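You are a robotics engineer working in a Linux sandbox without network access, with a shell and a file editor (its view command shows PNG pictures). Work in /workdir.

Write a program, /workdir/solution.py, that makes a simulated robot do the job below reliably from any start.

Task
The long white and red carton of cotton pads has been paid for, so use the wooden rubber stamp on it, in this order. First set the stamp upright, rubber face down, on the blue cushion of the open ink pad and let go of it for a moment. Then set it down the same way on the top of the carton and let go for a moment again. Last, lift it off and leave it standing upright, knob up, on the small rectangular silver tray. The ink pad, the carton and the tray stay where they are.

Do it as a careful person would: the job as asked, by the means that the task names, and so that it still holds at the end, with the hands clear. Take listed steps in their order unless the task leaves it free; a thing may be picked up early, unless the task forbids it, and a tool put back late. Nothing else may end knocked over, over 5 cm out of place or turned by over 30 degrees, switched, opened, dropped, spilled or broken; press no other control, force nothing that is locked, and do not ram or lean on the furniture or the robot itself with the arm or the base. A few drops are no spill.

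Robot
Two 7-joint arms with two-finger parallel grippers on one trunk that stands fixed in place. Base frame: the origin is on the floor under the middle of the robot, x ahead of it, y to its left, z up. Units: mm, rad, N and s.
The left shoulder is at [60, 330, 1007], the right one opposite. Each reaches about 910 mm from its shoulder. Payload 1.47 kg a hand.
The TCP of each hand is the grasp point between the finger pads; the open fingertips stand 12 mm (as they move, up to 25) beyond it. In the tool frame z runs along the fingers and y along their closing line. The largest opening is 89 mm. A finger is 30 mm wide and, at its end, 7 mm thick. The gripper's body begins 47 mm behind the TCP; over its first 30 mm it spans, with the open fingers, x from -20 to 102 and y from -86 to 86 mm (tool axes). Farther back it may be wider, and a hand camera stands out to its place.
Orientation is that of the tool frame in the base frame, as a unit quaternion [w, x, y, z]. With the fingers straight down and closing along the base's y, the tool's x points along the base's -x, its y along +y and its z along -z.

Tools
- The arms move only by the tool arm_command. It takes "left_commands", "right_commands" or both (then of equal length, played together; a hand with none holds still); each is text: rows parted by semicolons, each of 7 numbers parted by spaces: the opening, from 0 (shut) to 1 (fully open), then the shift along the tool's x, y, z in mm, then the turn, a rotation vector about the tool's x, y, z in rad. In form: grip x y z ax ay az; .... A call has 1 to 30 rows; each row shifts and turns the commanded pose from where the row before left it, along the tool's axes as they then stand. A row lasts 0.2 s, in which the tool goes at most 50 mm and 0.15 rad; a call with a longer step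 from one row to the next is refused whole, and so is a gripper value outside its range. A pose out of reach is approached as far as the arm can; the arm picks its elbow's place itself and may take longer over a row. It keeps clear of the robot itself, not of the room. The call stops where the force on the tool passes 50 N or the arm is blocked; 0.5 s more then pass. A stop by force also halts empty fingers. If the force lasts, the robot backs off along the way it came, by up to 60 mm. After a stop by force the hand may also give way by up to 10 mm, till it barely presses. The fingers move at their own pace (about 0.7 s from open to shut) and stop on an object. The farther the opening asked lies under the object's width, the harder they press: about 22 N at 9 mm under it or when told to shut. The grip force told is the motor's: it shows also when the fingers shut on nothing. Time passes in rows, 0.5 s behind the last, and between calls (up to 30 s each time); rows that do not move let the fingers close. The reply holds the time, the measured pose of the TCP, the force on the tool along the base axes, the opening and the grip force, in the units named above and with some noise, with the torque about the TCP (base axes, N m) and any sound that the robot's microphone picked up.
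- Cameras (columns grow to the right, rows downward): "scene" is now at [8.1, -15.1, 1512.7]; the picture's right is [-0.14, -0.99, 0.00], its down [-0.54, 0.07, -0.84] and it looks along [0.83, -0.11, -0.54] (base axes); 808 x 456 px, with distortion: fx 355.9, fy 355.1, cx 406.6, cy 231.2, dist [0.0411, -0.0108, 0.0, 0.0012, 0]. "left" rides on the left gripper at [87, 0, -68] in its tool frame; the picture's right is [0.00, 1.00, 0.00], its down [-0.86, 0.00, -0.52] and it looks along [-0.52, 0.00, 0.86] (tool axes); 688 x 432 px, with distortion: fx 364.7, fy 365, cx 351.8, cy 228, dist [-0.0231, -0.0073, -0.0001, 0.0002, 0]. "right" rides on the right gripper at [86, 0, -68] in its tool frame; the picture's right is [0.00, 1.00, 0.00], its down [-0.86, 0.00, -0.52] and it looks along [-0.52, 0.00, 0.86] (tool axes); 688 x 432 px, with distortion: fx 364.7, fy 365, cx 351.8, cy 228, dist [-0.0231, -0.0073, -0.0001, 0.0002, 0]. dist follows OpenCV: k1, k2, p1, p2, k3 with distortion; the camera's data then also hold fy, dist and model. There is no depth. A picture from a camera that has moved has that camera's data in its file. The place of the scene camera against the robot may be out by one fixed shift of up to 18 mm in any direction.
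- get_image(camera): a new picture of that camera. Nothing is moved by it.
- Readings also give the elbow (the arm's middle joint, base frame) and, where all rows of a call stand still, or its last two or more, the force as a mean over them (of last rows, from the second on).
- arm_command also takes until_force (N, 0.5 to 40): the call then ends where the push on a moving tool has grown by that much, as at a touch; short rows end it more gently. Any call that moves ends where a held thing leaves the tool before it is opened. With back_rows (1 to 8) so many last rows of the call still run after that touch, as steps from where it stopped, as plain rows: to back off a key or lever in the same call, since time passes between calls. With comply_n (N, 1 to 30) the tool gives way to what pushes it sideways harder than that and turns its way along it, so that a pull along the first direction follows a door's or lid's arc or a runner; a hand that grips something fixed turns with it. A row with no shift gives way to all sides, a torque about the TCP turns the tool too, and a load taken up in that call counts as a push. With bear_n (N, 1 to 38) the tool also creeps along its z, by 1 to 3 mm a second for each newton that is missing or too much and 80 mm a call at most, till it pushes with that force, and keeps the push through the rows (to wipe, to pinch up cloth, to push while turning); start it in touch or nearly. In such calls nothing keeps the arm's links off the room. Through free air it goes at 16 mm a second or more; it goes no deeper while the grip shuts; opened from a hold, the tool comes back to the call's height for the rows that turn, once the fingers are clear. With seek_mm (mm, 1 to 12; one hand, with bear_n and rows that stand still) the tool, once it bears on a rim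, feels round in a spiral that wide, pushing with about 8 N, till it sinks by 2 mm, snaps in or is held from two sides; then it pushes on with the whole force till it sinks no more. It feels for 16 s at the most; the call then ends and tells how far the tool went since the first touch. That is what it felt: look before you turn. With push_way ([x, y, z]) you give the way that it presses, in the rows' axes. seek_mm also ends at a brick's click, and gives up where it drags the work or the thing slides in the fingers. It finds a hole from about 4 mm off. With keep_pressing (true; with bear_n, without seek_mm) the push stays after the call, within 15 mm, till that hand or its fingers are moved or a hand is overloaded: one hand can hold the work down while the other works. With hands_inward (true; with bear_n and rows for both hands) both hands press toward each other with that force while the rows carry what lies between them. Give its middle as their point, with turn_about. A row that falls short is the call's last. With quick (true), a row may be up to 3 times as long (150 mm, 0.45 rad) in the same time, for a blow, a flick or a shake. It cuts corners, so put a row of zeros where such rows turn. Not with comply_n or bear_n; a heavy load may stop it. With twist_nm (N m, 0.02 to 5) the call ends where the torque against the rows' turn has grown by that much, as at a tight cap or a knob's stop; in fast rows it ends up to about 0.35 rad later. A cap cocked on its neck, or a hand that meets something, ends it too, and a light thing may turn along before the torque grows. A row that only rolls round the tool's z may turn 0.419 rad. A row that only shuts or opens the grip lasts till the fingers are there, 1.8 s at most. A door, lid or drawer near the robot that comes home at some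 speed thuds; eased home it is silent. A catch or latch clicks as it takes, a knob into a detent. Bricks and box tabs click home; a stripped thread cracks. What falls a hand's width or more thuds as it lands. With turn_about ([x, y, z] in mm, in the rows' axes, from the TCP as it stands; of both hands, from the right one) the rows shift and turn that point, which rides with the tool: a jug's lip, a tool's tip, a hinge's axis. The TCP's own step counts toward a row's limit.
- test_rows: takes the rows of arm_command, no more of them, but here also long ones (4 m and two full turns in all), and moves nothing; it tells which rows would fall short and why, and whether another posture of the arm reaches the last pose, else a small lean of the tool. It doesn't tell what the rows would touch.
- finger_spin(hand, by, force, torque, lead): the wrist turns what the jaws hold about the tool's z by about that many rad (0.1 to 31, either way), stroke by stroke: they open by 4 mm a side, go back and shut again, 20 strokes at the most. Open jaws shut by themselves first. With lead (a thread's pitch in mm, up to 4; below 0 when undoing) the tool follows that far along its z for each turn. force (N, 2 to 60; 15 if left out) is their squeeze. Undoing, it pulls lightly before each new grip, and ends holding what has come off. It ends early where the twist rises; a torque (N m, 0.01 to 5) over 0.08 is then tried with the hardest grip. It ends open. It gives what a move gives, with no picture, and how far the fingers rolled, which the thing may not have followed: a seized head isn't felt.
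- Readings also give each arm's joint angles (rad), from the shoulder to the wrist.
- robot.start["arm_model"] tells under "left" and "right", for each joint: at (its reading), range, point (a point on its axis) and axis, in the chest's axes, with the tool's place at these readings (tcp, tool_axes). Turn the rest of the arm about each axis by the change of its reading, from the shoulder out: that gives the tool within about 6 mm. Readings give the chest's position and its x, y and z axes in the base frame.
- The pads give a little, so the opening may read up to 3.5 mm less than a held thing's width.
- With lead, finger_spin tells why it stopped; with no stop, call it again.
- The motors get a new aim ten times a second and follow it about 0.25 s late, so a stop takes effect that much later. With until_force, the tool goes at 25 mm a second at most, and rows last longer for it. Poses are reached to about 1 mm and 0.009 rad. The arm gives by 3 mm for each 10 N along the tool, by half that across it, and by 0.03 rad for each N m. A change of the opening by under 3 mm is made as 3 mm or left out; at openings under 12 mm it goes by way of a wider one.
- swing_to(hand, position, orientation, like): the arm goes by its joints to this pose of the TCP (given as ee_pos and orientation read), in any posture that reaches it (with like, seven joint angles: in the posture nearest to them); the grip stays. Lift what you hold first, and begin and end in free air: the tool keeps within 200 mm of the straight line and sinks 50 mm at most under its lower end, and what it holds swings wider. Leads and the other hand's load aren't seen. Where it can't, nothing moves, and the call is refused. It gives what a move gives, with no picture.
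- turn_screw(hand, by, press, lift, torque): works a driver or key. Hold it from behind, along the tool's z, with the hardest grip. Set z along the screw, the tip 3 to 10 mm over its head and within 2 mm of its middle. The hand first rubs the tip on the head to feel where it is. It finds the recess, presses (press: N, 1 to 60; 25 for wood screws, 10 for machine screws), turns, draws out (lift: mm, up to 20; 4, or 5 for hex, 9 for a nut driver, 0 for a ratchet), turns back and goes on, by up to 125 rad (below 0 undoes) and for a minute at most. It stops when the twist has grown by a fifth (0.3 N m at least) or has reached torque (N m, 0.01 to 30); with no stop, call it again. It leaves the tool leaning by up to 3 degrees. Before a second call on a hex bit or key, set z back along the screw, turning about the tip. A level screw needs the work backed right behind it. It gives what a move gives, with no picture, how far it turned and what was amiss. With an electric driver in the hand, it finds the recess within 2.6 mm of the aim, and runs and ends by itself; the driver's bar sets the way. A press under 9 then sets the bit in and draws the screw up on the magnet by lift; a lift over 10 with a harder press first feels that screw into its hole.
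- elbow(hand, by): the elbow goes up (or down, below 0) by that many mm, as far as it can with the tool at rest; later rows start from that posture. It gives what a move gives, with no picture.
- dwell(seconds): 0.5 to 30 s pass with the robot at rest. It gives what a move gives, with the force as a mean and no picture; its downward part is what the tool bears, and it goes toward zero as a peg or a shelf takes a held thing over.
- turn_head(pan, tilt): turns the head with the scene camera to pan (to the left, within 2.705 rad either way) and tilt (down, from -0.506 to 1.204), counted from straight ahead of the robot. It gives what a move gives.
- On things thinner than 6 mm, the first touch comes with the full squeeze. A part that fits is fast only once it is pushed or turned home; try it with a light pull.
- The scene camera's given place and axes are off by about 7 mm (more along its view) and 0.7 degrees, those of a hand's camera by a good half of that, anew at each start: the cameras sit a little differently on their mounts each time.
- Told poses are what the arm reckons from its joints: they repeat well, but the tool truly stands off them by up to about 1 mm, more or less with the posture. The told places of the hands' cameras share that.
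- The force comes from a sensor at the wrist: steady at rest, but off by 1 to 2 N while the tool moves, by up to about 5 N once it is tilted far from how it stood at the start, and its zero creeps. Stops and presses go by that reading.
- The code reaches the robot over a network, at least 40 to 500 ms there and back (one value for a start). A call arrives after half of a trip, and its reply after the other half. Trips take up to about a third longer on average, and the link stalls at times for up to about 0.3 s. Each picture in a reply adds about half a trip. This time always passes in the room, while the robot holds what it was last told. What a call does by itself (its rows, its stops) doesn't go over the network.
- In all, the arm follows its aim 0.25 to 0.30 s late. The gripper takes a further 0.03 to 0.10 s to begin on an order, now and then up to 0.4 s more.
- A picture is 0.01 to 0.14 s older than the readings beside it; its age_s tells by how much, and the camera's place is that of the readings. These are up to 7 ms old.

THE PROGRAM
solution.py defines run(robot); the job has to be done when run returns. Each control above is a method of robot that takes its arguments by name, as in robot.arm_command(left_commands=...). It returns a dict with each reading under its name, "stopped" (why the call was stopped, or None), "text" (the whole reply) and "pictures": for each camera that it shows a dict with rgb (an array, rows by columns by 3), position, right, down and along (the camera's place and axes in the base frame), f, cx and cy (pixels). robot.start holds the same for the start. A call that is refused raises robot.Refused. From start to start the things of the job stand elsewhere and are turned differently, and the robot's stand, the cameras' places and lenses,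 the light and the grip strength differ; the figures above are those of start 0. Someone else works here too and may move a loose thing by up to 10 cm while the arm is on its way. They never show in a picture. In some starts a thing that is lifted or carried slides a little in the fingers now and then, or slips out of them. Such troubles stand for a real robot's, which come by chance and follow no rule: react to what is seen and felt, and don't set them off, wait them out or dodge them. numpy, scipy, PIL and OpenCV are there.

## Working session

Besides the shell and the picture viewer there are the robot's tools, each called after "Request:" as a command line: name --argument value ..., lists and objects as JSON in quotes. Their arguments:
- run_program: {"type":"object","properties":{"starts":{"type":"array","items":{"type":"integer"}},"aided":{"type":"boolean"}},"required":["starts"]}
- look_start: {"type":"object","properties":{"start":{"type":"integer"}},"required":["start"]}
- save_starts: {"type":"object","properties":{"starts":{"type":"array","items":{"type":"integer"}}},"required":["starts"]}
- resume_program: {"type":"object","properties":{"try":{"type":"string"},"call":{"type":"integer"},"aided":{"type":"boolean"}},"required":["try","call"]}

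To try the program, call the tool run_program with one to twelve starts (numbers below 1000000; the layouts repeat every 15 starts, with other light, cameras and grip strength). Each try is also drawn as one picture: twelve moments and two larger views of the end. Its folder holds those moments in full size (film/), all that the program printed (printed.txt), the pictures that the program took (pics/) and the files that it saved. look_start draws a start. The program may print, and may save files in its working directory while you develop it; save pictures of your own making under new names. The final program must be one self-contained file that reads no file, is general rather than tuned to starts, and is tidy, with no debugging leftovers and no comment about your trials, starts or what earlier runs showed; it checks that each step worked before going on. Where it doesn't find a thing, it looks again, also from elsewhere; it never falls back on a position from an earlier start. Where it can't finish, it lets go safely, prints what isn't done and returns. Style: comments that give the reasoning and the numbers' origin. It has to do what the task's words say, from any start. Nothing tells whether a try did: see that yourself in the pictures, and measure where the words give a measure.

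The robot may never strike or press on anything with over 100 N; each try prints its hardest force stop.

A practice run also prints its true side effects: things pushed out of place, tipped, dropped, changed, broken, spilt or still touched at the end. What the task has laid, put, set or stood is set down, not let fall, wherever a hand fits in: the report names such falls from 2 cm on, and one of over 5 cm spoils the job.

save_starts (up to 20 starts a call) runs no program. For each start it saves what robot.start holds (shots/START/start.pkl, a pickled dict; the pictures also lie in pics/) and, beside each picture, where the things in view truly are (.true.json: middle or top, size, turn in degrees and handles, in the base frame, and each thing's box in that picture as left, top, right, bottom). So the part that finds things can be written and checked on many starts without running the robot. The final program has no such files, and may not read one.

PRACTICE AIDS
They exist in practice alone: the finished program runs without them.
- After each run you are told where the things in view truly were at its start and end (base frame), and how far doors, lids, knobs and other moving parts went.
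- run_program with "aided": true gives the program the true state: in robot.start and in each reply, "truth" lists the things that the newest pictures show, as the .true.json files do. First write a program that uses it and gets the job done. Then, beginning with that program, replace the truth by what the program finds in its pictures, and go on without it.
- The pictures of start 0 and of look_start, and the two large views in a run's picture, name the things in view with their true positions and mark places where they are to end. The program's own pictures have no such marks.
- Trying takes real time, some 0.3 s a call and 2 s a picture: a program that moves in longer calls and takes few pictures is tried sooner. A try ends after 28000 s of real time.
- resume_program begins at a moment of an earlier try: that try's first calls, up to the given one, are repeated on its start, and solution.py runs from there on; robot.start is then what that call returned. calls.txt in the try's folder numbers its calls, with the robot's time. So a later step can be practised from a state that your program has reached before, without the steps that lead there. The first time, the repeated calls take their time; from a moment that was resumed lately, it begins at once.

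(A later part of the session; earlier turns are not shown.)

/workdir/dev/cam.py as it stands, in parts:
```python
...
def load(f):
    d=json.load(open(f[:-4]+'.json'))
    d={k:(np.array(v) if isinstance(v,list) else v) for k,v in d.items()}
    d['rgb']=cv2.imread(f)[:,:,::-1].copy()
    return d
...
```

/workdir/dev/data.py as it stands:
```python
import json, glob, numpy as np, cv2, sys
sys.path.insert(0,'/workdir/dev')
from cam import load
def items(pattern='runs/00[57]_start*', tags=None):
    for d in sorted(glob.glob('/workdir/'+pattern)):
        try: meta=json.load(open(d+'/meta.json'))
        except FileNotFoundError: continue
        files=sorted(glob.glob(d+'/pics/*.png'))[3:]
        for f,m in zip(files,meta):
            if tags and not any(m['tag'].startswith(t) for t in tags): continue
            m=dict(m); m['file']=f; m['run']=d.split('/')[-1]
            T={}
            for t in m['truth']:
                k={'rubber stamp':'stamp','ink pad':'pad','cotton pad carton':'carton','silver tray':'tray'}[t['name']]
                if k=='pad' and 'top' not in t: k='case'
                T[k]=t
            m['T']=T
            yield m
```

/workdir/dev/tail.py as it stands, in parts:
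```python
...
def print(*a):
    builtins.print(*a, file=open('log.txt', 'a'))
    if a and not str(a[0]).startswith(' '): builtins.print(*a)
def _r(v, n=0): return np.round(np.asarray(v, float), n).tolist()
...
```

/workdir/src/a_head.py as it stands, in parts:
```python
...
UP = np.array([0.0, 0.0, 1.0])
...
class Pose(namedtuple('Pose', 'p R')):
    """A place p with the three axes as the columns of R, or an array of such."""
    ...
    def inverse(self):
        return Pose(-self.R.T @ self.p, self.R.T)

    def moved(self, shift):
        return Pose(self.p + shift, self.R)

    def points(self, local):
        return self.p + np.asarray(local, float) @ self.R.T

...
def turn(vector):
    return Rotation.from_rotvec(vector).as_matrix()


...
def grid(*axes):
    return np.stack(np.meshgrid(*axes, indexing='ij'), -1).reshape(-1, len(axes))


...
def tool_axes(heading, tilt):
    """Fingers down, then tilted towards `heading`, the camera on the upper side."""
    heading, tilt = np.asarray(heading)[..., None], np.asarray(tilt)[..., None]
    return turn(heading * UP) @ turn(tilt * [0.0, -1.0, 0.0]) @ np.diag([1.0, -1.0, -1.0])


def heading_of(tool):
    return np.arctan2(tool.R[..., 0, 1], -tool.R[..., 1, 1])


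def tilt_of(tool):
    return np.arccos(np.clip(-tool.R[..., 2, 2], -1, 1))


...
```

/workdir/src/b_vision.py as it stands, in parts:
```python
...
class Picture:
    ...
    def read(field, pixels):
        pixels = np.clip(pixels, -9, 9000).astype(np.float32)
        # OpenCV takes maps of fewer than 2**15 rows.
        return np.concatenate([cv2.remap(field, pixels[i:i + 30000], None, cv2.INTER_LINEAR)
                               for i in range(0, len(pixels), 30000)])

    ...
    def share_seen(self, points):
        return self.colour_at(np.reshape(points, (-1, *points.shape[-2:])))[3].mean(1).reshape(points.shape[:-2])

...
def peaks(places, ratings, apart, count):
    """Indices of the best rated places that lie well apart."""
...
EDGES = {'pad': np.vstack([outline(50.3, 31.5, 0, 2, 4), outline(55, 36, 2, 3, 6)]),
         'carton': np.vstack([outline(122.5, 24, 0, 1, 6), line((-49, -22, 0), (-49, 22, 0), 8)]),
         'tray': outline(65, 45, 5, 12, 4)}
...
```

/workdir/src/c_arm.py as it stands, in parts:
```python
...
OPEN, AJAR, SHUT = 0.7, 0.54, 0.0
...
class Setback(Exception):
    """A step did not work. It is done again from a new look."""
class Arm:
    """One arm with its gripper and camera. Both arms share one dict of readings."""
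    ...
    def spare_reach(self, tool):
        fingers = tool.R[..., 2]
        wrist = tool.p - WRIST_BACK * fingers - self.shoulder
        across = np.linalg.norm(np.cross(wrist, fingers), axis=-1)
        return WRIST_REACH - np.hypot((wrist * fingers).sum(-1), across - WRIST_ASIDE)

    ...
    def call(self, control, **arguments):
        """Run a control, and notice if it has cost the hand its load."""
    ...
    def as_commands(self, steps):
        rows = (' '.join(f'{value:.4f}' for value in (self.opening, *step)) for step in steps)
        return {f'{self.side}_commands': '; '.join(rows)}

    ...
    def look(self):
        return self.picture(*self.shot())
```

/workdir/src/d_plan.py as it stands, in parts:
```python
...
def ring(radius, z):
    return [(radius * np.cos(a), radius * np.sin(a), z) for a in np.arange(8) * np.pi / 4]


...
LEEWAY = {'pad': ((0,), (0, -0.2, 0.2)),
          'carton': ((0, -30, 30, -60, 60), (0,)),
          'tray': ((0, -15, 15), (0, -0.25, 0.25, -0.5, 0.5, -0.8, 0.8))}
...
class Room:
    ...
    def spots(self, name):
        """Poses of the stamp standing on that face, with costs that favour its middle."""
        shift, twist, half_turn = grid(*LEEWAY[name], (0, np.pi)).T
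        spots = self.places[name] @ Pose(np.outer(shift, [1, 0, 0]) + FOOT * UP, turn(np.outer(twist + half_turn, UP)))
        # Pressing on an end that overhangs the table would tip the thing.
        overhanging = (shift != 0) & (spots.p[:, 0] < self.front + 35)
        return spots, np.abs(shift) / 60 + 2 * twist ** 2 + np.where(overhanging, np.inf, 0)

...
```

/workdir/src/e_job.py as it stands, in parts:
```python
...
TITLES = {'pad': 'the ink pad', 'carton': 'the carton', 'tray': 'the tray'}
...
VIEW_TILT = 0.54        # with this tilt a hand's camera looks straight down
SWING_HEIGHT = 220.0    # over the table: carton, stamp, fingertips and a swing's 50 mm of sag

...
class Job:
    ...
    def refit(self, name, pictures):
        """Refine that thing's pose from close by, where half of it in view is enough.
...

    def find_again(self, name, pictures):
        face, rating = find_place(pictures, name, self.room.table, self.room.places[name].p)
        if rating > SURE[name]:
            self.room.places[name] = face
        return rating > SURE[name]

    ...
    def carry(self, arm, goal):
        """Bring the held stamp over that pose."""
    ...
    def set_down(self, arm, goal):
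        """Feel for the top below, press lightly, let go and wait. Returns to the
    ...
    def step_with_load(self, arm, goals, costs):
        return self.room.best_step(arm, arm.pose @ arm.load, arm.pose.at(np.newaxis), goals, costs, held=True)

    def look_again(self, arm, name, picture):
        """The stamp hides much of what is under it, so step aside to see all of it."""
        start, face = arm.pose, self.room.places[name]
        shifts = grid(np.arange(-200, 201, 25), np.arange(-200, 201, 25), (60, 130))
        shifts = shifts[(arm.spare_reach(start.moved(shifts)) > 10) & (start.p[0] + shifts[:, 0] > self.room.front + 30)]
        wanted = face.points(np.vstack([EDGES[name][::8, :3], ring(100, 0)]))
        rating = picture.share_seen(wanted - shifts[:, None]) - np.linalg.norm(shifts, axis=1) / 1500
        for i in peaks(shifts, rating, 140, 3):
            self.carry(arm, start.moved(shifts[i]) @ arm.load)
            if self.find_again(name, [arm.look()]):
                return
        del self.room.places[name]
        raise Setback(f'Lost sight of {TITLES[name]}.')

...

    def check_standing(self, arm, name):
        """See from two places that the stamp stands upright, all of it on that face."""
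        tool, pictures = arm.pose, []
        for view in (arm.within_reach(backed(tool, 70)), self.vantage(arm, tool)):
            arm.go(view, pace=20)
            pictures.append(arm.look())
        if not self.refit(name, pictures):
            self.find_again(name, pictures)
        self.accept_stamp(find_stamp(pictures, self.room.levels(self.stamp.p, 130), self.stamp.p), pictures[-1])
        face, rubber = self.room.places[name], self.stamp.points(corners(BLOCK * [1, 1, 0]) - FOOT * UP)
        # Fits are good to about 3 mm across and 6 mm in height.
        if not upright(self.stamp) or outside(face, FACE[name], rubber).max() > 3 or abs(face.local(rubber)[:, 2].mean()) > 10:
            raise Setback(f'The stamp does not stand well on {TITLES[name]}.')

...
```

```bash
cd /workdir; grep -v "^   pic\|can_follow\| arm_c1 " runs/010_start4/log.txt | tail -n +120 | grep -v "^ *[0-9.]* [lr] " | cut -c1-200; echo; grep -n "refused" -B8 runs/010_start4/log.txt | cut -c1-260
```

```text
     refit carton False 0.1 [-5.4, 5.5, 0.0] [668.3, -470.6, 861.5]
     find_place ('carton', 1, ([672.9, -474.9, 861.5], 'yaw', -113.8, 'lean', 0.0), 0.39) 0.1s
     find_place ('carton', 1, None, 0.0) 0.0s
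     find_place ('carton', 1, None, 0.0) 0.0s
Lost sight of the carton.
     find_place ('carton', 4, ([673.8, -475.8, 863.9], 'yaw', -113.3, 'lean', 0.0), 1.06) 1.4s
  TAKE right cost 12.6 tilt 28/80 roll 124/81 goal ([673.8, -475.8, 923.5], 'yaw', 66.7, 'lean', 0.0)
     find_stamp (1, ([641.4, -193.9, 810.7], 'yaw', -41.2, 'lean', 107.8), 0.69) 0.8s
     accept ([641.4, -193.9, 810.7], 'yaw', -41.2, 'lean', 107.8) 0.69 0.69
     accept ([637.9, -191.0, 816.6], 'yaw', -41.1, 'lean', 107.8) 0.71 0.67
     refit carton False 0.09 [-3.4, 13.8, 0.0] [670.3, -462.1, 861.5]
     find_place ('carton', 1, ([672.3, -475.7, 861.5], 'yaw', -113.9, 'lean', 0.0), 0.37) 0.1s
     find_place ('carton', 1, None, 0.0) 0.0s
     find_place ('carton', 1, None, 0.0) 0.0s
Lost sight of the carton.
     find_place ('carton', 4, ([673.9, -476.2, 863.8], 'yaw', -113.3, 'lean', 0.0), 1.06) 2.0s
  TAKE right cost 13.5 tilt 28/80 roll 115/87 goal ([662.0, -503.7, 923.5], 'yaw', 66.7, 'lean', 0.0)
     find_stamp (1, ([643.4, -195.0, 809.4], 'yaw', -41.0, 'lean', 107.8), 0.67) 1.1s
     accept ([643.4, -195.0, 809.4], 'yaw', -41.0, 'lean', 107.8) 0.67 0.67
     accept ([640.3, -190.9, 816.1], 'yaw', -41.1, 'lean', 107.8) 0.69 0.67
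     refit carton False 0.44 [-4.2, 1.4, 0.0] [669.6, -474.8, 861.5]
     find_place ('carton', 1, None, 0.0) 0.1s
     find_place ('carton', 1, None, 0.0) 0.0s
     find_place ('carton', 1, None, 0.0) 0.0s
Lost sight of the carton.
     find_place ('carton', 4, ([673.8, -476.3, 863.1], 'yaw', -113.4, 'lean', 0.0), 1.06) 2.1s
  TAKE right cost 13.1 tilt 28/80 roll 125/84 goal ([662.0, -503.8, 923.5], 'yaw', 66.6, 'lean', 0.0)
     find_stamp (1, ([644.0, -193.8, 810.4], 'yaw', -38.6, 'lean', 107.8), 0.68) 1.2s
     accept ([644.0, -193.8, 810.4], 'yaw', -38.6, 'lean', 107.8) 0.68 0.68
     accept ([640.3, -191.2, 816.3], 'yaw', -37.9, 'lean', 107.8) 0.7 0.66
     refit carton False 0.28 [-7.8, 2.2, 0.0] [666.1, -474.0, 861.5]
     find_place ('carton', 1, None, 0.0) 0.1s
     find_place ('carton', 1, ([807.9, -409.5, 861.5], 'yaw', -15.8, 'lean', 0.0), 0.23) 0.1s
     find_place ('carton', 1, None, 0.0) 0.0s
Lost sight of the carton.
The stamp has slipped out of the right hand.
     find_stamp (2, ([683.7, -287.6, 864.5], 'yaw', 88.0, 'lean', 0.0), 0.54) 2.6s
     find_place ('carton', 4, ([673.9, -476.3, 863.6], 'yaw', -113.3, 'lean', 0.0), 1.05) 2.0s
  TAKE right cost 1.7 tilt 15/15 roll 6/2 goal ([673.9, -476.3, 923.5], 'yaw', 66.7, 'lean', 0.0)
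     find_stamp (1, ([684.2, -287.5, 862.3], 'yaw', 88.5, 'lean', 0.0), 0.52) 1.4s
     accept ([684.2, -287.5, 862.3], 'yaw', 88.5, 'lean', 0.0) 0.52 0.52
     accept ([684.2, -287.9, 864.1], 'yaw', 89.1, 'lean', 0.0) 0.56 0.55
     refit carton True 1.03 [0.7, 0.3, 0.0] [674.6, -476.0, 861.5]
     refit carton True 0.89 [0.2, 0.4, 0.0] [674.8, -475.6, 861.5]
     find_stamp (2, ([674.3, -475.2, 922.5], 'yaw', 66.6, 'lean', 0.0), 0.54) 2.8s
     accept ([674.3, -475.2, 922.5], 'yaw', 66.6, 'lean', 0.0) 0.54 0.47
The stamp stands on the carton.
  TAKE right cost 4.2 tilt 52/52 roll -47/16 goal ([699.6, 244.4, 865.5], 'yaw', -175.4, 'lean', 0.0)
     find_stamp (1, ([676.1, -476.8, 924.5], 'yaw', 64.2, 'lean', 0.0), 0.55) 1.2s
     accept ([676.1, -476.8, 924.5], 'yaw', 64.2, 'lean', 0.0) 0.55 0.55
     accept ([675.3, -476.2, 925.2], 'yaw', 67.7, 'lean', 0.0) 0.58 0.52
     refit tray True 0.95 [1.8, -3.2, 0.0] [715.6, 246.1, 803.5]
     refit tray True 0.86 [-0.1, 0.7, 0.0] [715.5, 246.8, 803.5]
     find_stamp (2, ([701.9, 241.2, 868.5], 'yaw', 3.4, 'lean', 0.0), 0.52) 2.7s
     accept ([701.9, 241.2, 868.5], 'yaw', 3.4, 'lean', 0.0) 0.52 0.51
The stamp stands on the tray.

150-     can_follow 6 True
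151-   179.5 r arm_c8  p=[793.8, -365.4, 1015.1] h70 t80 F=[0.0, 0.0, -0.2] w=30.5 g=26.0 q=[-0.43, 1.1, 0.11, 0.74, 1.3, 1.56, -1.67] 
152-   pic 31 look_again [('rubber', [800.0, -350.0, 994.0], -114.0, 3), ('ink pa', [702.0, 91.0, 814.0], 79.0, None), ('cotton', [674.0, -477.0, 831.0], -113.0, 0), ('silver', [714.0, 245.0, 804.0], 19.0, None)]
153-     find_place ('carton', 1, None, 0.0) 0.0s
154-Lost sight of the carton.
155-   180.6 r arm_c1  p=[793.7, -365.1, 1015.7] h70 t80 F=[-0.1, 0.1, 0.1] w=30.5 g=25.9 q=[-0.43, 1.1, 0.11, 0.74, 1.3, 1.56, -1.67] 
156-   181.7 r arm_c2  p=[793.6, -365.1, 1049.3] h70 t80 F=[-0.3, 0.2, -0.1] w=30.5 g=26.2 q=[-0.43, 1.09, 0.12, 0.69, 1.29, 1.57, -1.6] 
157-   181.7 r swing1  p=[793.6, -365.1, 1049.3] h70 t80 F=[-0.3, 0.2, -0.1] w=30.5 g=26.2 q=[-0.43, 1.09, 0.12, 0.69, 1.29, 1.57, -1.6] 
158:The right arm refused a move: it found no way there; nothing moved
```

View /workdir/runs/010_start4/pics/018_right.png

```text
The path /workdir/runs/010_start4/pics/018_right.png does not exist. Please provide a valid path.
```

```bash
cd /workdir; ls runs/010_start4/ runs/010_start4/pics | head -40; cat dev/lib.py; cat dev/mont.py
```

```text
runs/010_start4/:
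calls.txt
film
film.png
log.txt
meta.json
pics
printed.txt
solution.py

runs/010_start4/pics:
000_left.json
000_left.png
000_right.json
000_right.png
000_scene.json
000_scene.png
002_left.json
002_left.png
005_right.json
005_right.png
007_left.json
007_left.png
009_right.json
009_right.png
013_right.json
013_right.png
015_right.json
015_right.png
024_right.json
024_right.png
033_right.json
033_right.png
035_right.json
035_right.png
038_right.json
038_right.png
040_right.json
040_right.png
052_right.json
import glob, sys
sys.path.insert(0,'/workdir/dev')
for f in sorted(glob.glob('/workdir/src/[a-y]_*.py')): exec(compile(open(f).read(), f, 'exec'))
from data import items, load
def tool_of(m):
    w,x,y,z=m['quat']; return Pose(np.array(m['pos'],float), Rotation.from_quat([x,y,z,w]).as_matrix())
def true_stamp(m):
    s=m['T']['stamp']; return Pose(np.array(s['centre'],float)+23*UP, turn(UP*np.radians(s['yaw'])))
def true_face(m,n):
    t=m['T'][n]; return Pose(np.array(t['top'],float) if 'top' in t else np.array(t['centre'],float)+31*UP, turn(UP*np.radians(t['yaw'])))
import pickle, os, time
SH=pickle.load(open('/workdir/dev/shifts.pkl','rb'))
def pic_of(m):
    T=tool_of(m); P=Picture(load(m['file']),T.R@(np.array(m['mount']) if 'mount' in m else SH[(m['run'],m['cam'])])); h=m['width']/2; tip=fingertip(m['width'])
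    for s in (1,-1):
        P.hide(T.points([(x,s*y,z) for x in (-17,17) for y,z in ((h-1.5,tip+1),(h+9,tip+1),(h-1.5,-25),(h+20,-25))]))
    if m['width']<35 and 'stamp' in m['T']:
        S=true_stamp(m); P.hide(S.points(np.vstack([corners(BLOCK+[3,3,5])+BLOCK_AT,corners([15,15,15])])))
    return P
def wrap(a,per=2*np.pi): return (a+per/2)%per-per/2
def draw(m,P,S,size=70,zoom=2,crop=True):
    d=load(m['file']); im=cv2.undistort(d['rgb'][:,:,::-1].copy(),P.lens,d['dist'])
    im=cv2.resize(im,None,fx=zoom,fy=zoom,interpolation=cv2.INTER_CUBIC)
    for u in np.vstack([P.pixels(knob_rim(P,S.p[None])[0][0]),P.pixels(S.points(BLOCK_EDGES[:,:3]))]):
        cv2.circle(im,tuple(np.clip((u+.5)*zoom-.5,-99,9999).round().astype(int)),1,(0,255,0),-1)
    if not crop: return im
    u,v=(np.clip(P.pixels(S.points([0,0,-20])),0,[687,431])*zoom).astype(int); s=size*zoom
    return cv2.copyMakeBorder(im,s,s,s,s,cv2.BORDER_CONSTANT)[v:v+2*s,u:u+2*s]
def sheet(tiles,n,f='/workdir/pics/m.png'):
    tiles=list(tiles)
    while len(tiles)%n: tiles.append(0*tiles[0])
    cv2.imwrite(f,np.vstack([np.hstack(tiles[i:i+n]) for i in range(0,len(tiles),n)]))
import cv2, glob, numpy as np, sys, os
# usage: mont.py out cols scale files...
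out,cols,sc=sys.argv[1],int(sys.argv[2]),float(sys.argv[3])
ims=[]
for f in sys.argv[4:]:
    im=cv2.resize(cv2.imread(f),(int(688*sc),int(432*sc)),interpolation=cv2.INTER_AREA)
    cv2.putText(im,'/'.join(f.split('/')[-3::2])[:-4],(3,12),0,.42,(0,255,0),1); ims.append(im)
while len(ims)%cols: ims.append(np.zeros_like(ims[0]))
cv2.imwrite(out,np.vstack([np.hstack(ims[i:i+cols]) for i in range(0,len(ims),cols)]))
```

```bash
cd /workdir; f=$(ls runs/010_start4/pics/*_{right,left}.png | sort | sed -n '18,21p;28,31p' ); echo $f; python3 dev/mont.py pics/m.png 3 0.7 $(ls runs/010_start4/pics/*_{right,left}.png | sort | sed -n '17,21p;28,31p' )
```

```text
runs/010_start4/pics/070_right.png runs/010_start4/pics/074_right.png runs/010_start4/pics/079_right.png runs/010_start4/pics/084_right.png runs/010_start4/pics/120_right.png runs/010_start4/pics/125_right.png runs/010_start4/pics/129_right.png runs/010_start4/pics/133_right.png
```

View /workdir/pics/m.png

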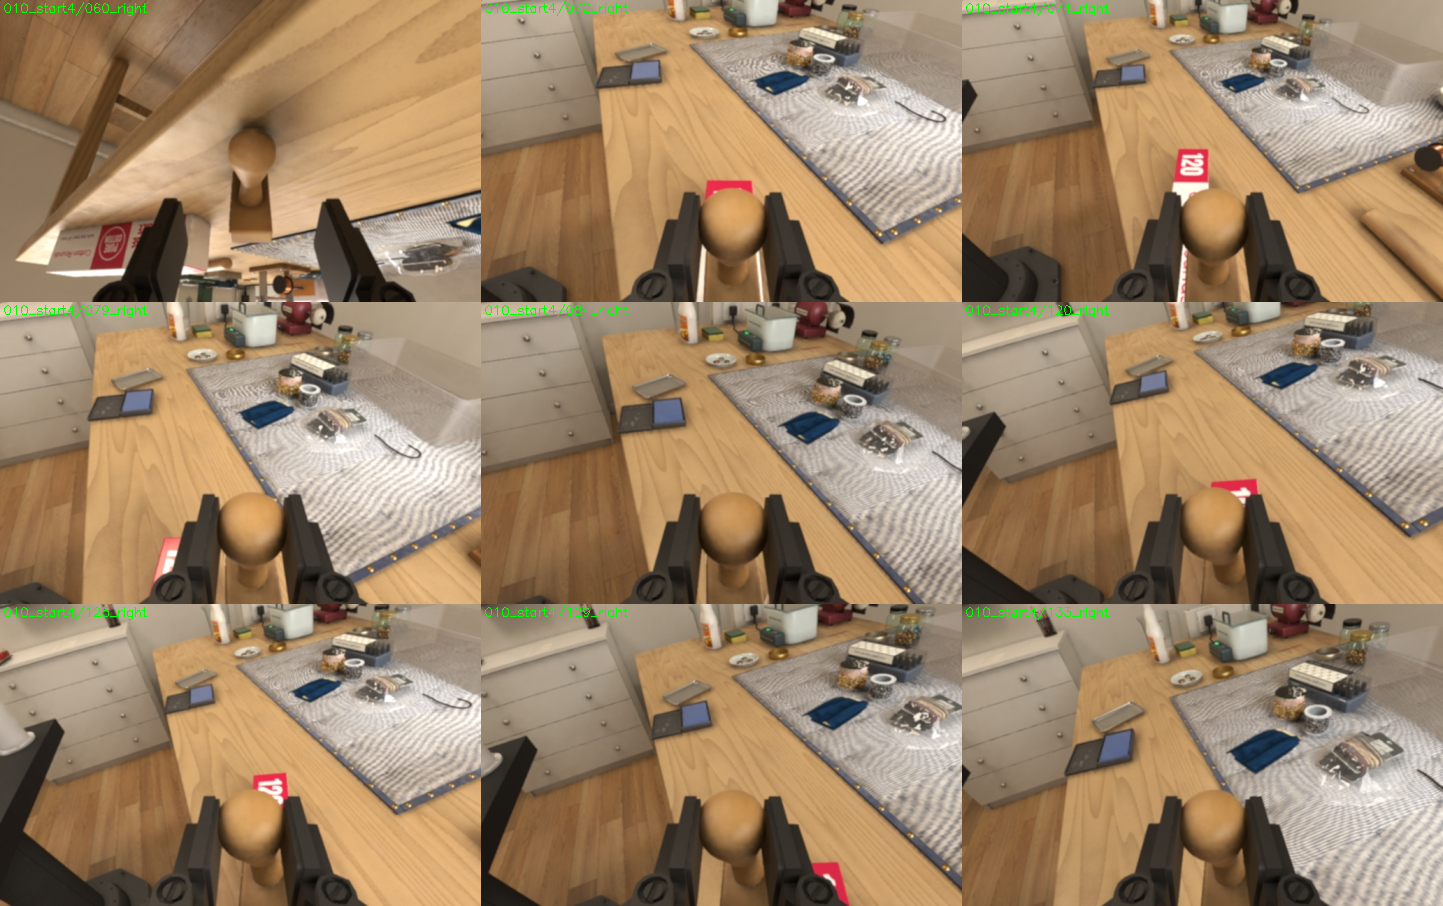

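```bash
cd /workdir; sed -n 158,175p runs/010_start4/log.txt | cut -c1-220; echo; grep -v "^   pic\|can_follow\| arm_c1 " runs/010_start5/log.txt | grep -v "^ *[0-9.]* [lr] " | cut -c1-160 | tail -n +9; grep -h "slipped" -B1 runs/010_start*/log.txt | cut -c1-250
```

```text
The right arm refused a move: it found no way there; nothing moved
   182.7 r arm_c1  p=[793.7, -365.3, 1048.9] h70 t80 F=[-0.2, 0.2, 0.1] w=30.5 g=25.6 q=[-0.43, 1.09, 0.12, 0.69, 1.29, 1.57, -1.6] 
   183.6 r arm_c1  p=[793.6, -365.3, 1049.8] h70 t80 F=[-0.2, 0.1, 0.0] w=30.5 g=25.3 q=[-0.43, 1.09, 0.12, 0.68, 1.29, 1.57, -1.6] 
   186.6 r swing1  p=[634.1, -188.2, 1050.4] h123 t28 F=[-0.1, -0.2, 0.2] w=30.5 g=26.4 q=[0.3, 0.3, 0.15, 1.5, -0.55, 1.3, -1.58] 
   188.8 r arm_c7  p=[633.9, -188.0, 865.2] h123 t27 F=[0.1, -0.4, -0.3] w=30.5 g=25.8 q=[0.29, 0.47, 0.11, 1.78, -0.68, 0.92, -1.33] 
   189.7 r arm_c1 ['until_force'] p=[634.8, -187.6, 867.6] h124 t28 F=[0.0, 0.0, 0.2] w=30.5 g=26.1 q=[0.29, 0.47, 0.11, 1.78, -0.68, 0.92, -1.34] 
   195.3 r arm_c28 ['until_force'] p=[635.6, -187.4, 833.0] h124 t28 F=[0.2, 0.2, 1.2] w=30.5 g=26.5 q=[0.29, 0.52, 0.1, 1.79, -0.71, 0.86, -1.29] ["stopped in row 25 (right hand): the force on the tool changed by as muc
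   197.7 r arm_c8 ['bear_n'] p=[635.9, -187.5, 832.9] h123 t27 F=[-0.9, 0.4, 4.1] w=30.5 g=25.8 q=[0.29, 0.52, 0.1, 1.79, -0.71, 0.86, -1.29] 
   198.8 r arm_c1  p=[635.0, -187.5, 829.9] h123 t27 F=[0.1, -0.1, 0.8] w=62.0 g=0.1 q=[0.3, 0.52, 0.1, 1.8, -0.72, 0.85, -1.29] 
   200.9 r dwell1  p=[635.0, -187.5, 829.9] h123 t27 F=[0.0, -0.2, 0.7] w=62.0 g=0.0 q=[0.3, 0.52, 0.1, 1.8, -0.72, 0.85, -1.29] 
   203.0 r arm_c7  p=[611.5, -154.1, 1020.4] h124 t27 F=[-0.1, -0.2, 0.3] w=62.0 g=0.0 q=[0.33, 0.29, 0.18, 1.59, -0.56, 1.26, -1.48] 
   204.3 l swing1  p=[540.3, 380.2, 1149.4] h0 t31 F=[0.3, 0.1, 0.0] w=88.8 g=0.0 q=[-0.1, -0.38, -0.02, 2.1, 0.07, 0.88, -0.15] 
   pic 32 stand_on [('rubber', [653.0, -204.0, 822.0], 138.0, 109), ('ink pa', [702.0, 91.0, 814.0], 79.0, None), ('cotton', [674.0, -477.0, 831.0], -113.0, 0), ('silver', [714.0, 245.0, 804.0], 19.0, None)]
   207.7 r swing1  p=[540.1, -379.1, 1149.5] h0 t31 F=[-0.1, -0.1, 0.5] w=62.0 g=0.0 q=[-0.08, -0.38, -0.04, 2.1, 0.07, 0.88, -0.15] 
   pic 33 stand_on [('rubber', [653.0, -204.0, 822.0], 138.0, 109), ('ink pa', [702.0, 91.0, 814.0], 79.0, None), ('cotton', [674.0, -477.0, 831.0], -113.0, 0), ('silver', [714.0, 245.0, 804.0], 19.0, None)]
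   209.3 l swing1  p=[660.2, 169.4, 1149.9] h0 t31 F=[0.2, -0.4, 0.0] w=88.8 g=0.0 q=[0.18, 0.11, 0.13, 1.59, -0.22, 0.94, 0.4] 
   pic 34 stand_on [('rubber', [653.0, -204.0, 822.0], 138.0, 109), ('ink pa', [702.0, 91.0, 814.0], 79.0, None), ('cotton', [674.0, -477.0, 831.0], -113.0, 0), ('silver', [714.0, 245.0, 804.0], 19.0, None)]
   211.8 r swing1  p=[659.7, -171.7, 1149.5] h0 t31 F=[-0.2, 0.1, 0.6] w=62.0 g=0.1 q=[0.18, 0.1, 0.13, 1.6, -0.22, 0.93, 0.39] 

  TAKE right cost 1.5 tilt 15/15 roll -38/38 goal ([632.7, -47.0, 876.3], 'yaw', -176.0, 'lean', 0.0)
     find_stamp (1, ([659.4, -349.1, 860.1], 'yaw', 80.1, 'lean', 0.0), 0.44) 0.8s
     accept ([659.4, -349.1, 860.1], 'yaw', 80.1, 'lean', 0.0) 0.44 0.44
     accept ([659.3, -348.9, 862.0], 'yaw', 79.8, 'lean', 0.0) 0.51 0.52
     refit pad True 0.94 [-0.3, 1.1, 0.0] [632.4, -45.8, 814.3]
     refit pad False 0.67 [0.0, -0.4, 0.0] [632.4, -46.2, 814.3]
     find_place ('pad', 2, ([632.4, -46.3, 814.2], 'yaw', 15.1, 'lean', 0.0), 0.67) 0.5s
     find_stamp (2, ([637.5, -49.8, 876.6], 'yaw', 0.7, 'lean', 0.0), 0.55) 1.9s
     accept ([637.5, -49.8, 876.6], 'yaw', 0.7, 'lean', 0.0) 0.55 0.48
The stamp stands on the ink pad.
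  TAKE right cost 1.4 tilt 15/15 roll 34/-43 goal ([664.1, -605.5, 924.3], 'yaw', 53.1, 'lean', 0.0)
     find_stamp (1, ([637.5, -49.7, 873.1], 'yaw', 0.6, 'lean', 0.0), 0.47) 1.0s
     accept ([637.5, -49.7, 873.1], 'yaw', 0.6, 'lean', 0.0) 0.47 0.47
     accept ([637.6, -49.5, 876.3], 'yaw', -179.9, 'lean', 0.0) 0.54 0.53
The stamp has slipped out of the right hand.
     find_stamp (2, ([681.8, -475.0, 820.4], 'yaw', 91.0, 'lean', 107.8), 0.5) 2.3s
  TAKE right cost 18.6 tilt 5/5 roll -66/-49 goal ([655.7, -340.0, 816.2], 'yaw', 120.0, 'lean', 107.8)
     find_stamp (1, ([682.9, -473.4, 814.3], 'yaw', 90.9, 'lean', 107.8), 0.46) 1.1s
     accept ([682.9, -473.4, 814.3], 'yaw', 90.9, 'lean', 107.8) 0.46 0.46
     accept ([683.2, -473.1, 812.9], 'yaw', 91.4, 'lean', 107.8) 0.51 0.5
  TAKE right cost 9.6 tilt 28/80 roll -59/79 goal ([664.1, -605.5, 924.3], 'yaw', 53.1, 'lean', 0.0)
     find_stamp (1, ([657.8, -339.1, 810.3], 'yaw', 120.8, 'lean', 107.8), 0.58) 0.7s
     accept ([657.8, -339.1, 810.3], 'yaw', 120.8, 'lean', 107.8) 0.58 0.58
     accept ([658.0, -342.4, 816.5], 'yaw', 119.7, 'lean', 107.8) 0.64 0.65
The stamp has slipped out of the right hand.
     find_stamp (2, ([670.1, -387.5, 862.9], 'yaw', 134.6, 'lean', 0.0), 0.48) 2.8s
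  TAKE right cost 1.3 tilt 15/15 roll 45/-17 goal ([664.1, -605.5, 924.3], 'yaw', 53.1, 'lean', 0.0)
     find_stamp (1, ([670.0, -387.4, 859.9], 'yaw', 135.0, 'lean', 0.0), 0.47) 1.2s
     accept ([670.0, -387.4, 859.9], 'yaw', 135.0, 'lean', 0.0) 0.47 0.47
     accept ([669.9, -386.9, 862.6], 'yaw', 135.2, 'lean', 0.0) 0.53 0.54
     refit carton True 1.06 [1.3, -0.7, 0.0] [665.4, -606.3, 862.3]
     refit carton True 0.91 [0.3, -0.2, 0.0] [665.7, -606.5, 862.3]
     find_stamp (2, ([666.5, -606.5, 921.5], 'yaw', 52.9, 'lean', 0.0), 0.55) 2.8s
     accept ([666.5, -606.5, 921.5], 'yaw', 52.9, 'lean', 0.0) 0.55 0.51
The stamp stands on the carton.
  TAKE right cost 1.0 tilt 22/22 roll 25/4 goal ([654.3, 119.0, 866.3], 'yaw', 94.4, 'lean', 0.0)
     find_stamp (1, ([667.1, -606.5, 915.6], 'yaw', 53.4, 'lean', 0.0), 0.42) 1.3s
     accept ([667.1, -606.5, 915.6], 'yaw', 53.4, 'lean', 0.0) 0.42 0.42
     accept ([666.5, -606.5, 920.2], 'yaw', 53.2, 'lean', 0.0) 0.51 0.53
     refit tray True 0.98 [-0.9, -1.4, 0.0] [653.4, 117.6, 804.3]
     refit tray True 0.8 [-0.1, 0.5, 0.0] [653.3, 118.1, 804.3]
     find_stamp (2, ([653.6, 117.4, 865.1], 'yaw', 94.9, 'lean', 0.0), 0.52) 2.7s
     accept ([653.6, 117.4, 865.1], 'yaw', 94.9, 'lean', 0.0) 0.52 0.46
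The stamp stands on the tray.
    71.7 r arm_c27  p=[720.7, -341.5, 949.9] h16 t30 F=[-0.1, 0.4, 0.2] w=0.0 g=21.6 q=[-0.29, 0.37, 0.27, 1.82, 0.15, 0.48, -0.45] ['stopped in row 21 (right hand): the held thing left the tool; the commanded pose is now the measured one']
The stamp has slipped out of the right hand.
--
   456.4 r arm_c26  p=[656.0, -218.9, 878.1] h132 t14 F=[-0.4, -0.4, 0.1] w=0.0 g=20.6 q=[0.04, 0.47, 0.24, 1.73, -0.42, 0.87, -1.8] ['stopped in row 24 (right hand): the held thing left the tool; the commanded pose is now the measured one']
The stamp has slipped out of the right hand.
--
    80.2 r arm_c28  p=[672.2, -412.0, 952.0] h-24 t15 F=[-0.1, -0.1, -0.5] w=0.0 g=18.5 q=[0.35, 0.37, -0.53, 1.74, 0.15, 0.83, 0.21] ['stopped in row 19 (right hand): the held thing left the tool; the commanded pose is now the measured one']
The stamp has slipped out of the right hand.
--
   142.5 r arm_c30  p=[670.2, -415.2, 925.1] h-31 t0 F=[0.2, -0.2, -0.3] w=0.0 g=18.9 q=[-0.04, 0.53, -0.13, 1.44, 0.07, 1.17, 0.36] ['stopped in row 7 (right hand): the held thing left the tool; the commanded pose is now the measured one']
The stamp has slipped out of the right hand.
```

```bash
cd /workdir; cat > dev/errs.py <<'E'
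# placement errors of the stamp against the true face, from the logs of aided runs
import glob, json, sys, numpy as np, re
for d in sorted(glob.glob(sys.argv[1])):
    try: M=json.load(open(d+'/meta.json'))
    except Exception: continue
    out=[]; last=None
    for i,m in enumerate(M):
        if m['tag']=='check_standing' and M[i-1]['tag']!='check_standing':
            T={t['name']:t for t in m['truth']}
            s=T.get('rubber stamp')
            if not s: out.append('?'); continue
            c=np.array(s['centre'],float)
            n=min([k for k in T if k!='rubber stamp'],key=lambda k:np.linalg.norm((np.array(T[k].get('top',T[k].get('centre')))-c)[:2]))
            f=T[n]; p=np.array(f.get('top',f.get('centre')),float); a=np.radians(f['yaw'])
            e=c-p; out.append(f"{n[:6]} along {e[0]*np.cos(a)+e[1]*np.sin(a):5.1f} across {-e[0]*np.sin(a)+e[1]*np.cos(a):5.1f} turn {(s['yaw']-f['yaw']+90)%180-90:4.0f} tilt {s.get('tilt')}")
    print(d[5:], ' | '.join(out))
E
python3 dev/errs.py 'runs/0[01][09]_start*'; grep -h "TAKE\|refit tray" runs/010_start3/log.txt runs/010_start6/log.txt
```

```text
009_start6 ink pa along   1.0 across -35.8 turn  -12 tilt 0 | cotton along   0.2 across  -6.3 turn   -1 tilt 0 | silver along   1.0 across   0.2 turn   14 tilt 0
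009_start9 ink pa along   2.6 across -34.8 turn    1 tilt 0 | cotton along   3.2 across  -0.0 turn    0 tilt 0 | silver along   0.7 across  -2.9 turn  -15 tilt 0
010_start0 ink pa along   1.0 across -36.1 turn  -12 tilt 0 | cotton along   0.4 across   0.9 turn    0 tilt 0 | silver along -15.5 across  -0.5 turn  -14 tilt 0
010_start1 ink pa along  -0.9 across -36.9 turn    0 tilt 0 | cotton along   1.0 across  -0.1 turn    0 tilt 0 | silver along  -1.0 across   0.0 turn   15 tilt 0
010_start10 ink pa along  -0.2 across -34.2 turn    0 tilt 0 | cotton along  -0.1 across   1.0 turn    0 tilt 0 | silver along -13.4 across   0.8 turn  -27 tilt 0
010_start12 ink pa along  -1.5 across -37.1 turn    1 tilt 0 | cotton along   2.1 across  -0.7 turn    1 tilt 0 | silver along -12.4 across  -0.4 turn   15 tilt 0
010_start3 ink pa along   1.5 across -32.7 turn  -11 tilt 0 | cotton along   2.1 across   0.6 turn   -1 tilt 0 | silver along -21.7 across  -6.1 turn    9 tilt 0
010_start4 ink pa along  -1.4 across -40.0 turn   -6 tilt 0 | cotton along  -2.2 across   0.1 turn    0 tilt 0 | silver along -13.6 across   0.5 turn  -16 tilt 0
010_start5 ink pa along  -4.4 across -31.9 turn  -13 tilt 0 | cotton along  -0.2 across  -1.4 turn    0 tilt 0 | silver along  -0.1 across  -1.0 turn    1 tilt 0
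010_start6 ink pa along  -1.7 across -36.7 turn  -12 tilt 0 | cotton along  -0.6 across  -1.3 turn   -1 tilt 0 | silver along  13.1 across  -6.0 turn   14 tilt 0
  TAKE right cost 1.1 tilt 15/15 roll -18/29 goal ([559.3, -204.2, 877.2], 'yaw', -116.2, 'lean', 0.0)
  TAKE right cost 1.1 tilt 15/15 roll -34/27 goal ([648.4, -455.8, 925.2], 'yaw', -79.5, 'lean', 0.0)
  TAKE right cost 2.8 tilt 52/52 roll 42/-9 goal ([680.1, 217.5, 867.2], 'yaw', -77.9, 'lean', 0.0)
     refit tray True 0.89 [-3.6, 0.1, 0.0] [677.1, 232.5, 805.2]
     refit tray False 0.66 [-2.2, 1.0, 0.0] [676.8, 233.7, 805.2]
  TAKE right cost 0.7 tilt 15/15 roll -18/10 goal ([580.2, -16.8, 875.9], 'yaw', 104.8, 'lean', 0.0)
  TAKE right cost 0.6 tilt 15/15 roll -11/9 goal ([621.8, -565.2, 923.9], 'yaw', 69.9, 'lean', 0.0)
  TAKE right cost 2.4 tilt 45/45 roll 33/-11 goal ([617.3, 267.7, 865.9], 'yaw', 95.8, 'lean', 0.0)
     refit tray True 0.92 [-6.1, 3.3, 0.0] [613.4, 285.8, 803.9]
     refit tray True 0.89 [7.6, 1.0, 0.0] [621.0, 287.3, 803.9]
```

```bash
cd /workdir; cp -r src dev/src_backup2; python3 - <<'E'
import re
p='src/e_job.py'; s=open(p).read()
a=s.index('    def look_again(self'); b=s.index('    def check_standing')
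s=s[:a]+'''    def look_aside(self, arm, name, put):
        """Find that thing with the stamp in hand, from beside the tool pose `put`
        and with the camera pointing down, so that the stamp hides little of it."""
        picture, here, room = arm.look(), arm.pose, self.room
        shifts = grid(np.arange(-200, 201, 25), np.arange(-200, 201, 25), (90, 160))
        views = Pose(put.p + shifts, tool_axes(heading_of(put), min(tilt_of(put), VIEW_TILT)))
        # Its edges should show, and as much as may be of where it could have been moved to.
        wanted = room.places[name].points(np.vstack([EDGES[name][::8, :3], ring(100, 0)]))
        rating = picture.share_seen(here.points((wanted - views.p[:, None]) @ views.R))
        rating -= (np.linalg.norm(shifts, axis=1) + 3 * np.maximum(room.front + 100 - views.p[:, 0], 0)) / 1500
        usable = (arm.spare_reach(views) > 20) & (views.p[:, 0] > room.front + 30)
        for i in peaks(shifts[usable], rating[usable], 140, 3):
            self.carry(arm, Pose(views.p[usable][i], views.R) @ arm.load)
            if self.relocate(name, [arm.look()]):
                return
        del room.places[name]
        raise Setback(f'Lost sight of {TITLES[name]}.')

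    def deliver(self, step, name):
        """Set the held stamp on that place, making sure first where exactly it is."""
        arm, spot = step.arm, self.room.places[name].inverse() @ step.goal
        put = step.goal @ arm.load.inverse()
        if tilt_of(put) < BLIND_TILT:
            self.carry(arm, step.goal)
            if self.refit(name, [arm.look()]):
                return self.set_down(arm, self.room.places[name] @ spot)
        self.look_aside(arm, name, put)
        step = self.step_with_load(arm, *self.room.spots(name))
        if not step.arm:
            raise Setback(f'This grip no longer reaches {TITLES[name]}.')
        self.carry(arm, step.goal)
        self.set_down(arm, step.goal)

'''+s[b:]
s=s.replace('''    def find_again(self, name, pictures):
        face, rating''','''    def relocate(self, name, pictures):
        """The same, but if it is not there, search as far as it may have been moved."""
        if self.refit(name, pictures):
            return True
        face, rating''')
s=s.replace('''        if not self.refit(name, pictures):
            self.find_again(name, pictures)
''','''        self.relocate(name, pictures)
''')
s=s.replace('''SWING_HEIGHT = 220.0 ''','''BLIND_TILT = 0.95       # with more, what lies under the held stamp is hidden or out of the picture
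SWING_HEIGHT = 220.0 ''')
open(p,'w').write(s)
p='src/d_plan.py'; s=open(p).read()
s=s.replace('''        return spots, np.abs(shift) / 60 + 2 * twist ** 2 + np.where(overhanging, np.inf, 0)''','''        return spots, np.abs(shift) / max(*LEEWAY[name][0], 1) + 2 * twist ** 2 + np.where(overhanging, np.inf, 0)''')
open(p,'w').write(s)
E
cat dev/build.sh
cat > dev/tail_drop.py <<'E'


# ---- practice only: open the hand in mid-carry once, to exercise the search and the regrips
_plan = {}
_follow = Arm.follow
def follow(self, path, pace=30.0, **o):
    if self.load is not None and len(path) > 4 and not _plan.get('done'):
        _plan['n'] = _plan.get('n', 0) + 1
        if _plan['n'] >= _plan['leg']:
            _plan['done'] = True
            k = max(1, int(len(path) * _plan['share']))
            _follow(self, path[:k], pace)
            t = self.pose
            print('  PRACTICE DROP at', _r(t.p))
            _follow(self, [Pose(t.p + 15 * UP, t.R @ turn([_plan['a'], _plan['b'], 0]))], pace)
            self.opening = 0.6
            self.robot.arm_command(**self.as_commands([np.zeros(6)]))
            self.opening = SHUT
            self.call('arm_command', **self.as_commands([np.zeros(6)]))
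    return _follow(self, path, pace, **o)
Arm.follow = follow
_run = run
def run(robot):
    g = np.random.default_rng(int(abs(robot.start['left_ee_pos'][0] * 1000 + robot.start['right_ee_pos'][1] * 10)))
    _plan.update(leg=int(g.integers(1, 4)), share=g.uniform(0.3, 0.8), a=g.choice([-.5, .5]) * g.integers(2), b=g.choice([-.5, .5]))
    print('  PLAN', _plan)
    _run(robot)
E

```

```text
#!/bin/bash
cd /workdir; cat src/[a-y]_*.py > solution.py
for f in "$@"; do cat dev/$f.py >> solution.py; done
python3 -c "import ast;ast.parse(open('solution.py').read())"; wc -l solution.py
```

```bash
cd /workdir; dev/build.sh tail tail_drop
```

```text
1376 solution.py
```

Request:
run_program --starts '[2,7,8,11,13,14]' --aided true

```text
start 2: the program ran to its end; ended at 245 s after 111 calls; force stops 0; side effects: none; picture: runs/011_start2/film.png
truly, at the start (base frame, mm): rubber stamp middle [541.0, 25.0, 839.0], turned 146.0 degrees; ink pad top [554.0, 209.0, 814.0], turned -103.0 degrees; cotton pad carton middle [717.0, -112.0, 831.0], turned -90.0 degrees; ink pad middle [589.0, 201.0, 808.0], turned -103.0 degrees
truly, at the end (base frame, mm): rubber stamp middle [686.0, 522.0, 843.0], turned -97.0 degrees; ink pad top [553.0, 209.0, 814.0], turned -103.0 degrees; cotton pad carton middle [717.0, -113.0, 831.0], turned -90.0 degrees; silver tray top [682.0, 524.0, 804.0], turned -82.0 degrees; ink pad middle [589.0, 201.0, 808.0], turned -103.0 degrees; silver display tray middle [682.0, 524.0, 804.0], turned -82.0 degrees
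truly, parts that move: coil winder crank turns from 0 (shut) to 360 (open) degrees: 0 at the start, 0 to 0 on the way, 0 at the end; copper wire reel turns from 0 (shut) to 360 (open) degrees: 0 at the start, 0 to 0 on the way, 0 at the end; punch guide turns from 0 (shut) to 100 (open) degrees: -0 at the start, -0 to -0 on the way, -0 at the end; hole press ram slides from 0 (shut) to 28 (open) mm: 0 at the start, 0 to 0 on the way, 0 at the end; punch case lid turns from 0 (shut) to 105 (open) degrees: -0 at the start, -0 to -0 on the way, -0 at the end; ultrasonic cleaner lid turns from 0 (shut) to 98 (open) degrees: -0 at the start, -0 to -0 on the way, -0 at the end; ultrasonic cleaner start key slides from 0 (shut) to 2 (open) mm: -0 at the start, -0 to -0 on the way, -0 at the end; spray bottle trigger turns from 0 (shut) to 20 (open) degrees: -0 at the start, -0 to -0 on the way, -0 at the end
No grip gets the stamp to the ink pad.
The stamp has moved.
The stamp stands on the ink pad.
The stamp stands on the carton.
The stamp has slipped out of the left hand.
The stamp stands on the tray.

start 7: the program ran to its end; ended at 649 s after 264 calls; force stops 0; side effects: none; picture: runs/011_start7/film.png
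truly, at the start (base frame, mm): rubber stamp middle [596.0, 13.0, 839.0], turned -38.0 degrees; ink pad top [664.0, 284.0, 814.0], turned -72.0 degrees; cotton pad carton middle [626.0, -149.0, 831.0], turned -39.0 degrees; silver tray top [669.0, 450.0, 804.0], turned 171.0 degrees; ink pad middle [698.0, 296.0, 808.0], turned -72.0 degrees
truly, at the end (base frame, mm): rubber stamp middle [596.0, 13.0, 839.0], turned -38.0 degrees; ink pad top [664.0, 284.0, 814.0], turned -72.0 degrees; cotton pad carton middle [626.0, -149.0, 831.0], turned -39.0 degrees; silver tray top [669.0, 450.0, 804.0], turned 171.0 degrees; silver display tray middle [669.0, 450.0, 804.0], turned 171.0 degrees; ink pad middle [698.0, 296.0, 808.0], turned -72.0 degrees
truly, parts that move: coil winder crank turns from 0 (shut) to 360 (open) degrees: 0 at the start, 0 to 0 on the way, 0 at the end; copper wire reel turns from 0 (shut) to 360 (open) degrees: 0 at the start, 0 to 0 on the way, 0 at the end; punch guide turns from 0 (shut) to 100 (open) degrees: -0 at the start, -0 to -0 on the way, -0 at the end
The stamp is not where it was expected.
The stamp is not where it was expected.
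No grip gets the stamp to the ink pad.
No grip gets the stamp to the ink pad.
No grip gets the stamp to the ink pad.
No grip gets the stamp to the ink pad.
No grip gets the stamp to the ink pad.
The stamp is not where it was expected.
The stamp is not where it was expected.
No grip gets the stamp to the ink pad.
No grip gets the stamp to the ink pad.
No grip gets the stamp to the ink pad.
The stamp is not where it was expected.
No grip gets the stamp to the ink pad.
The stamp is not where it was expected.
No grip gets the stamp to the ink pad.
No grip gets the stamp to the ink pad.
The stamp is not where it was expected.
No grip gets the stamp to the ink pad.
The stamp is not where it was expected.
Not done: standing the stamp on the ink pad and then on the carton and then on the tray.

start 8: the program ran to its end; ended at 205 s after 109 calls; force stops 0; side effects: none; picture: runs/011_start8/film.png
truly, at the start (base frame, mm): rubber stamp middle [601.0, -294.0, 839.0], turned -169.0 degrees; ink pad top [630.0, -79.0, 814.0], turned 156.0 degrees; cotton pad carton middle [645.0, -587.0, 831.0], turned -87.0 degrees; silver tray top [667.0, 152.0, 804.0], turned -90.0 degrees; ink pad middle [615.0, -112.0, 808.0], turned 156.0 degrees
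truly, at the end (base frame, mm): rubber stamp middle [663.0, 158.0, 843.0], turned 105.0 degrees; ink pad top [627.0, -80.0, 814.0], turned 155.0 degrees; cotton pad carton middle [645.0, -587.0, 831.0], turned -87.0 degrees; silver tray top [667.0, 152.0, 804.0], turned -90.0 degrees
truly, parts that move: copper wire reel turns from 0 (shut) to 360 (open) degrees: 0 at the start, 0 to 0 on the way, 0 at the end; coil winder crank turns from 0 (shut) to 360 (open) degrees: 0 at the start, 0 to 0 on the way, 0 at the end
The stamp has slipped out of the right hand.
The stamp stands on the ink pad.
The stamp stands on the carton.
The stamp stands on the tray.

start 11: the program ran to its end; ended at 831 s after 330 calls; force stops 0; side effects: stamp on the floor; stamp was dropped, not set down; picture: runs/011_start11/film.png
truly, at the start (base frame, mm): rubber stamp middle [614.0, -212.0, 839.0], turned -74.0 degrees; ink pad top [696.0, -61.0, 814.0], turned 92.0 degrees; cotton pad carton middle [768.0, -315.0, 831.0], turned -74.0 degrees; silver tray top [650.0, 189.0, 804.0], turned 164.0 degrees; silver display tray middle [650.0, 189.0, 804.0], turned 164.0 degrees; ink pad middle [660.0, -62.0, 808.0], turned 92.0 degrees
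truly, at the end (base frame, mm): rubber stamp middle [626.0, -859.0, 39.0], turned -125.0 degrees; ink pad top [697.0, -59.0, 814.0], turned 92.0 degrees; cotton pad carton middle [768.0, -315.0, 831.0], turned -74.0 degrees; silver tray top [650.0, 189.0, 804.0], turned 164.0 degrees
truly, parts that move: copper wire reel turns from 0 (shut) to 360 (open) degrees: 0 at the start, 0 to 0 on the way, 0 at the end; coil winder crank turns from 0 (shut) to 360 (open) degrees: 0 at the start, 0 to 0 on the way, 0 at the end
The stamp stands on the ink pad.
The stamp stands on the carton.
The stamp has slipped out of the right hand.
The stamp is not where it was expected.
No grip gets the stamp to the tray.
The stamp is not where it was expected.
No grip gets the stamp to the tray.
No grip gets the stamp to the tray.
The stamp is not where it was expected.
The stamp is not where it was expected.
The stamp is not where it was expected.
The stamp is not where it was expected.
No grip gets the stamp to the tray.
The stamp is not where it was expected.
The stamp is not where it was expected.
No grip gets the stamp to the tray.
No grip gets the stamp to the tray.
The stamp is not where it was expected.
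No grip gets the stamp to the tray.
No grip gets the stamp to the tray.
Not done: standing the stamp on the tray.

start 13: the program ran to its end; ended at 180 s after 94 calls; force stops 0; side effects: none; picture: runs/011_start13/film.png
truly, at the start (base frame, mm): rubber stamp middle [710.0, -269.0, 839.0], turned -26.0 degrees; ink pad top [616.0, -10.0, 814.0], turned 155.0 degrees; cotton pad carton middle [629.0, -343.0, 831.0], turned 1.0 degrees; silver tray top [603.0, 181.0, 804.0], turned -107.0 degrees; ink pad middle [601.0, -43.0, 808.0], turned 155.0 degrees; silver display tray middle [603.0, 181.0, 804.0], turned -107.0 degrees
truly, at the end (base frame, mm): rubber stamp middle [602.0, 181.0, 843.0], turned -109.0 degrees; ink pad top [616.0, -11.0, 814.0], turned 154.0 degrees; cotton pad carton middle [629.0, -343.0, 831.0], turned 1.0 degrees; silver tray top [603.0, 181.0, 804.0], turned -107.0 degrees; silver display tray middle [603.0, 181.0, 804.0], turned -107.0 degrees
truly, parts that move: spray bottle trigger turns from 0 (shut) to 20 (open) degrees: -0 at the start, -0 to -0 on the way, -0 at the end; coil winder crank turns from 0 (shut) to 360 (open) degrees: 0 at the start, 0 to 0 on the way, 0 at the end; copper wire reel turns from 0 (shut) to 360 (open) degrees: 0 at the start, 0 to 0 on the way, 0 at the end
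The stamp has slipped out of the right hand.
The stamp stands on the ink pad.
The stamp stands on the carton.
The stamp stands on the tray.

start 14: the program ran to its end; ended at 249 s after 138 calls; force stops 0; side effects: none; picture: runs/011_start14/film.png
truly, at the start (base frame, mm): rubber stamp middle [660.0, -169.0, 839.0], turned 171.0 degrees; ink pad top [539.0, -131.0, 814.0], turned -172.0 degrees; cotton pad carton middle [601.0, -404.0, 831.0], turned -131.0 degrees; silver tray top [644.0, 141.0, 804.0], turned 130.0 degrees; ink pad middle [544.0, -167.0, 808.0], turned -172.0 degrees; silver display tray middle [644.0, 141.0, 804.0], turned 130.0 degrees
truly, at the end (base frame, mm): rubber stamp middle [644.0, 143.0, 843.0], turned 115.0 degrees; ink pad top [538.0, -131.0, 814.0], turned -172.0 degrees; cotton pad carton middle [601.0, -405.0, 831.0], turned -131.0 degrees; silver tray top [644.0, 141.0, 804.0], turned 130.0 degrees; ink pad middle [543.0, -167.0, 808.0], turned -172.0 degrees
truly, parts that move: punch case lid turns from 0 (shut) to 105 (open) degrees: -0 at the start, -0 to -0 on the way, -0 at the end; coil winder crank turns from 0 (shut) to 360 (open) degrees: 0 at the start, 0 to 0 on the way, 0 at the end; copper wire reel turns from 0 (shut) to 360 (open) degrees: 0 at the start, 0 to 0 on the way, 0 at the end
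The stamp has slipped out of the right hand.
The stamp is not where it was expected.
The stamp is not where it was expected.
The stamp is not where it was expected.
The stamp is not where it was expected.
The stamp is not where it was expected.
The stamp is not where it was expected.
The stamp is not where it was expected.
The stamp stands on the ink pad.
The stamp stands on the carton.
The stamp stands on the tray.
```

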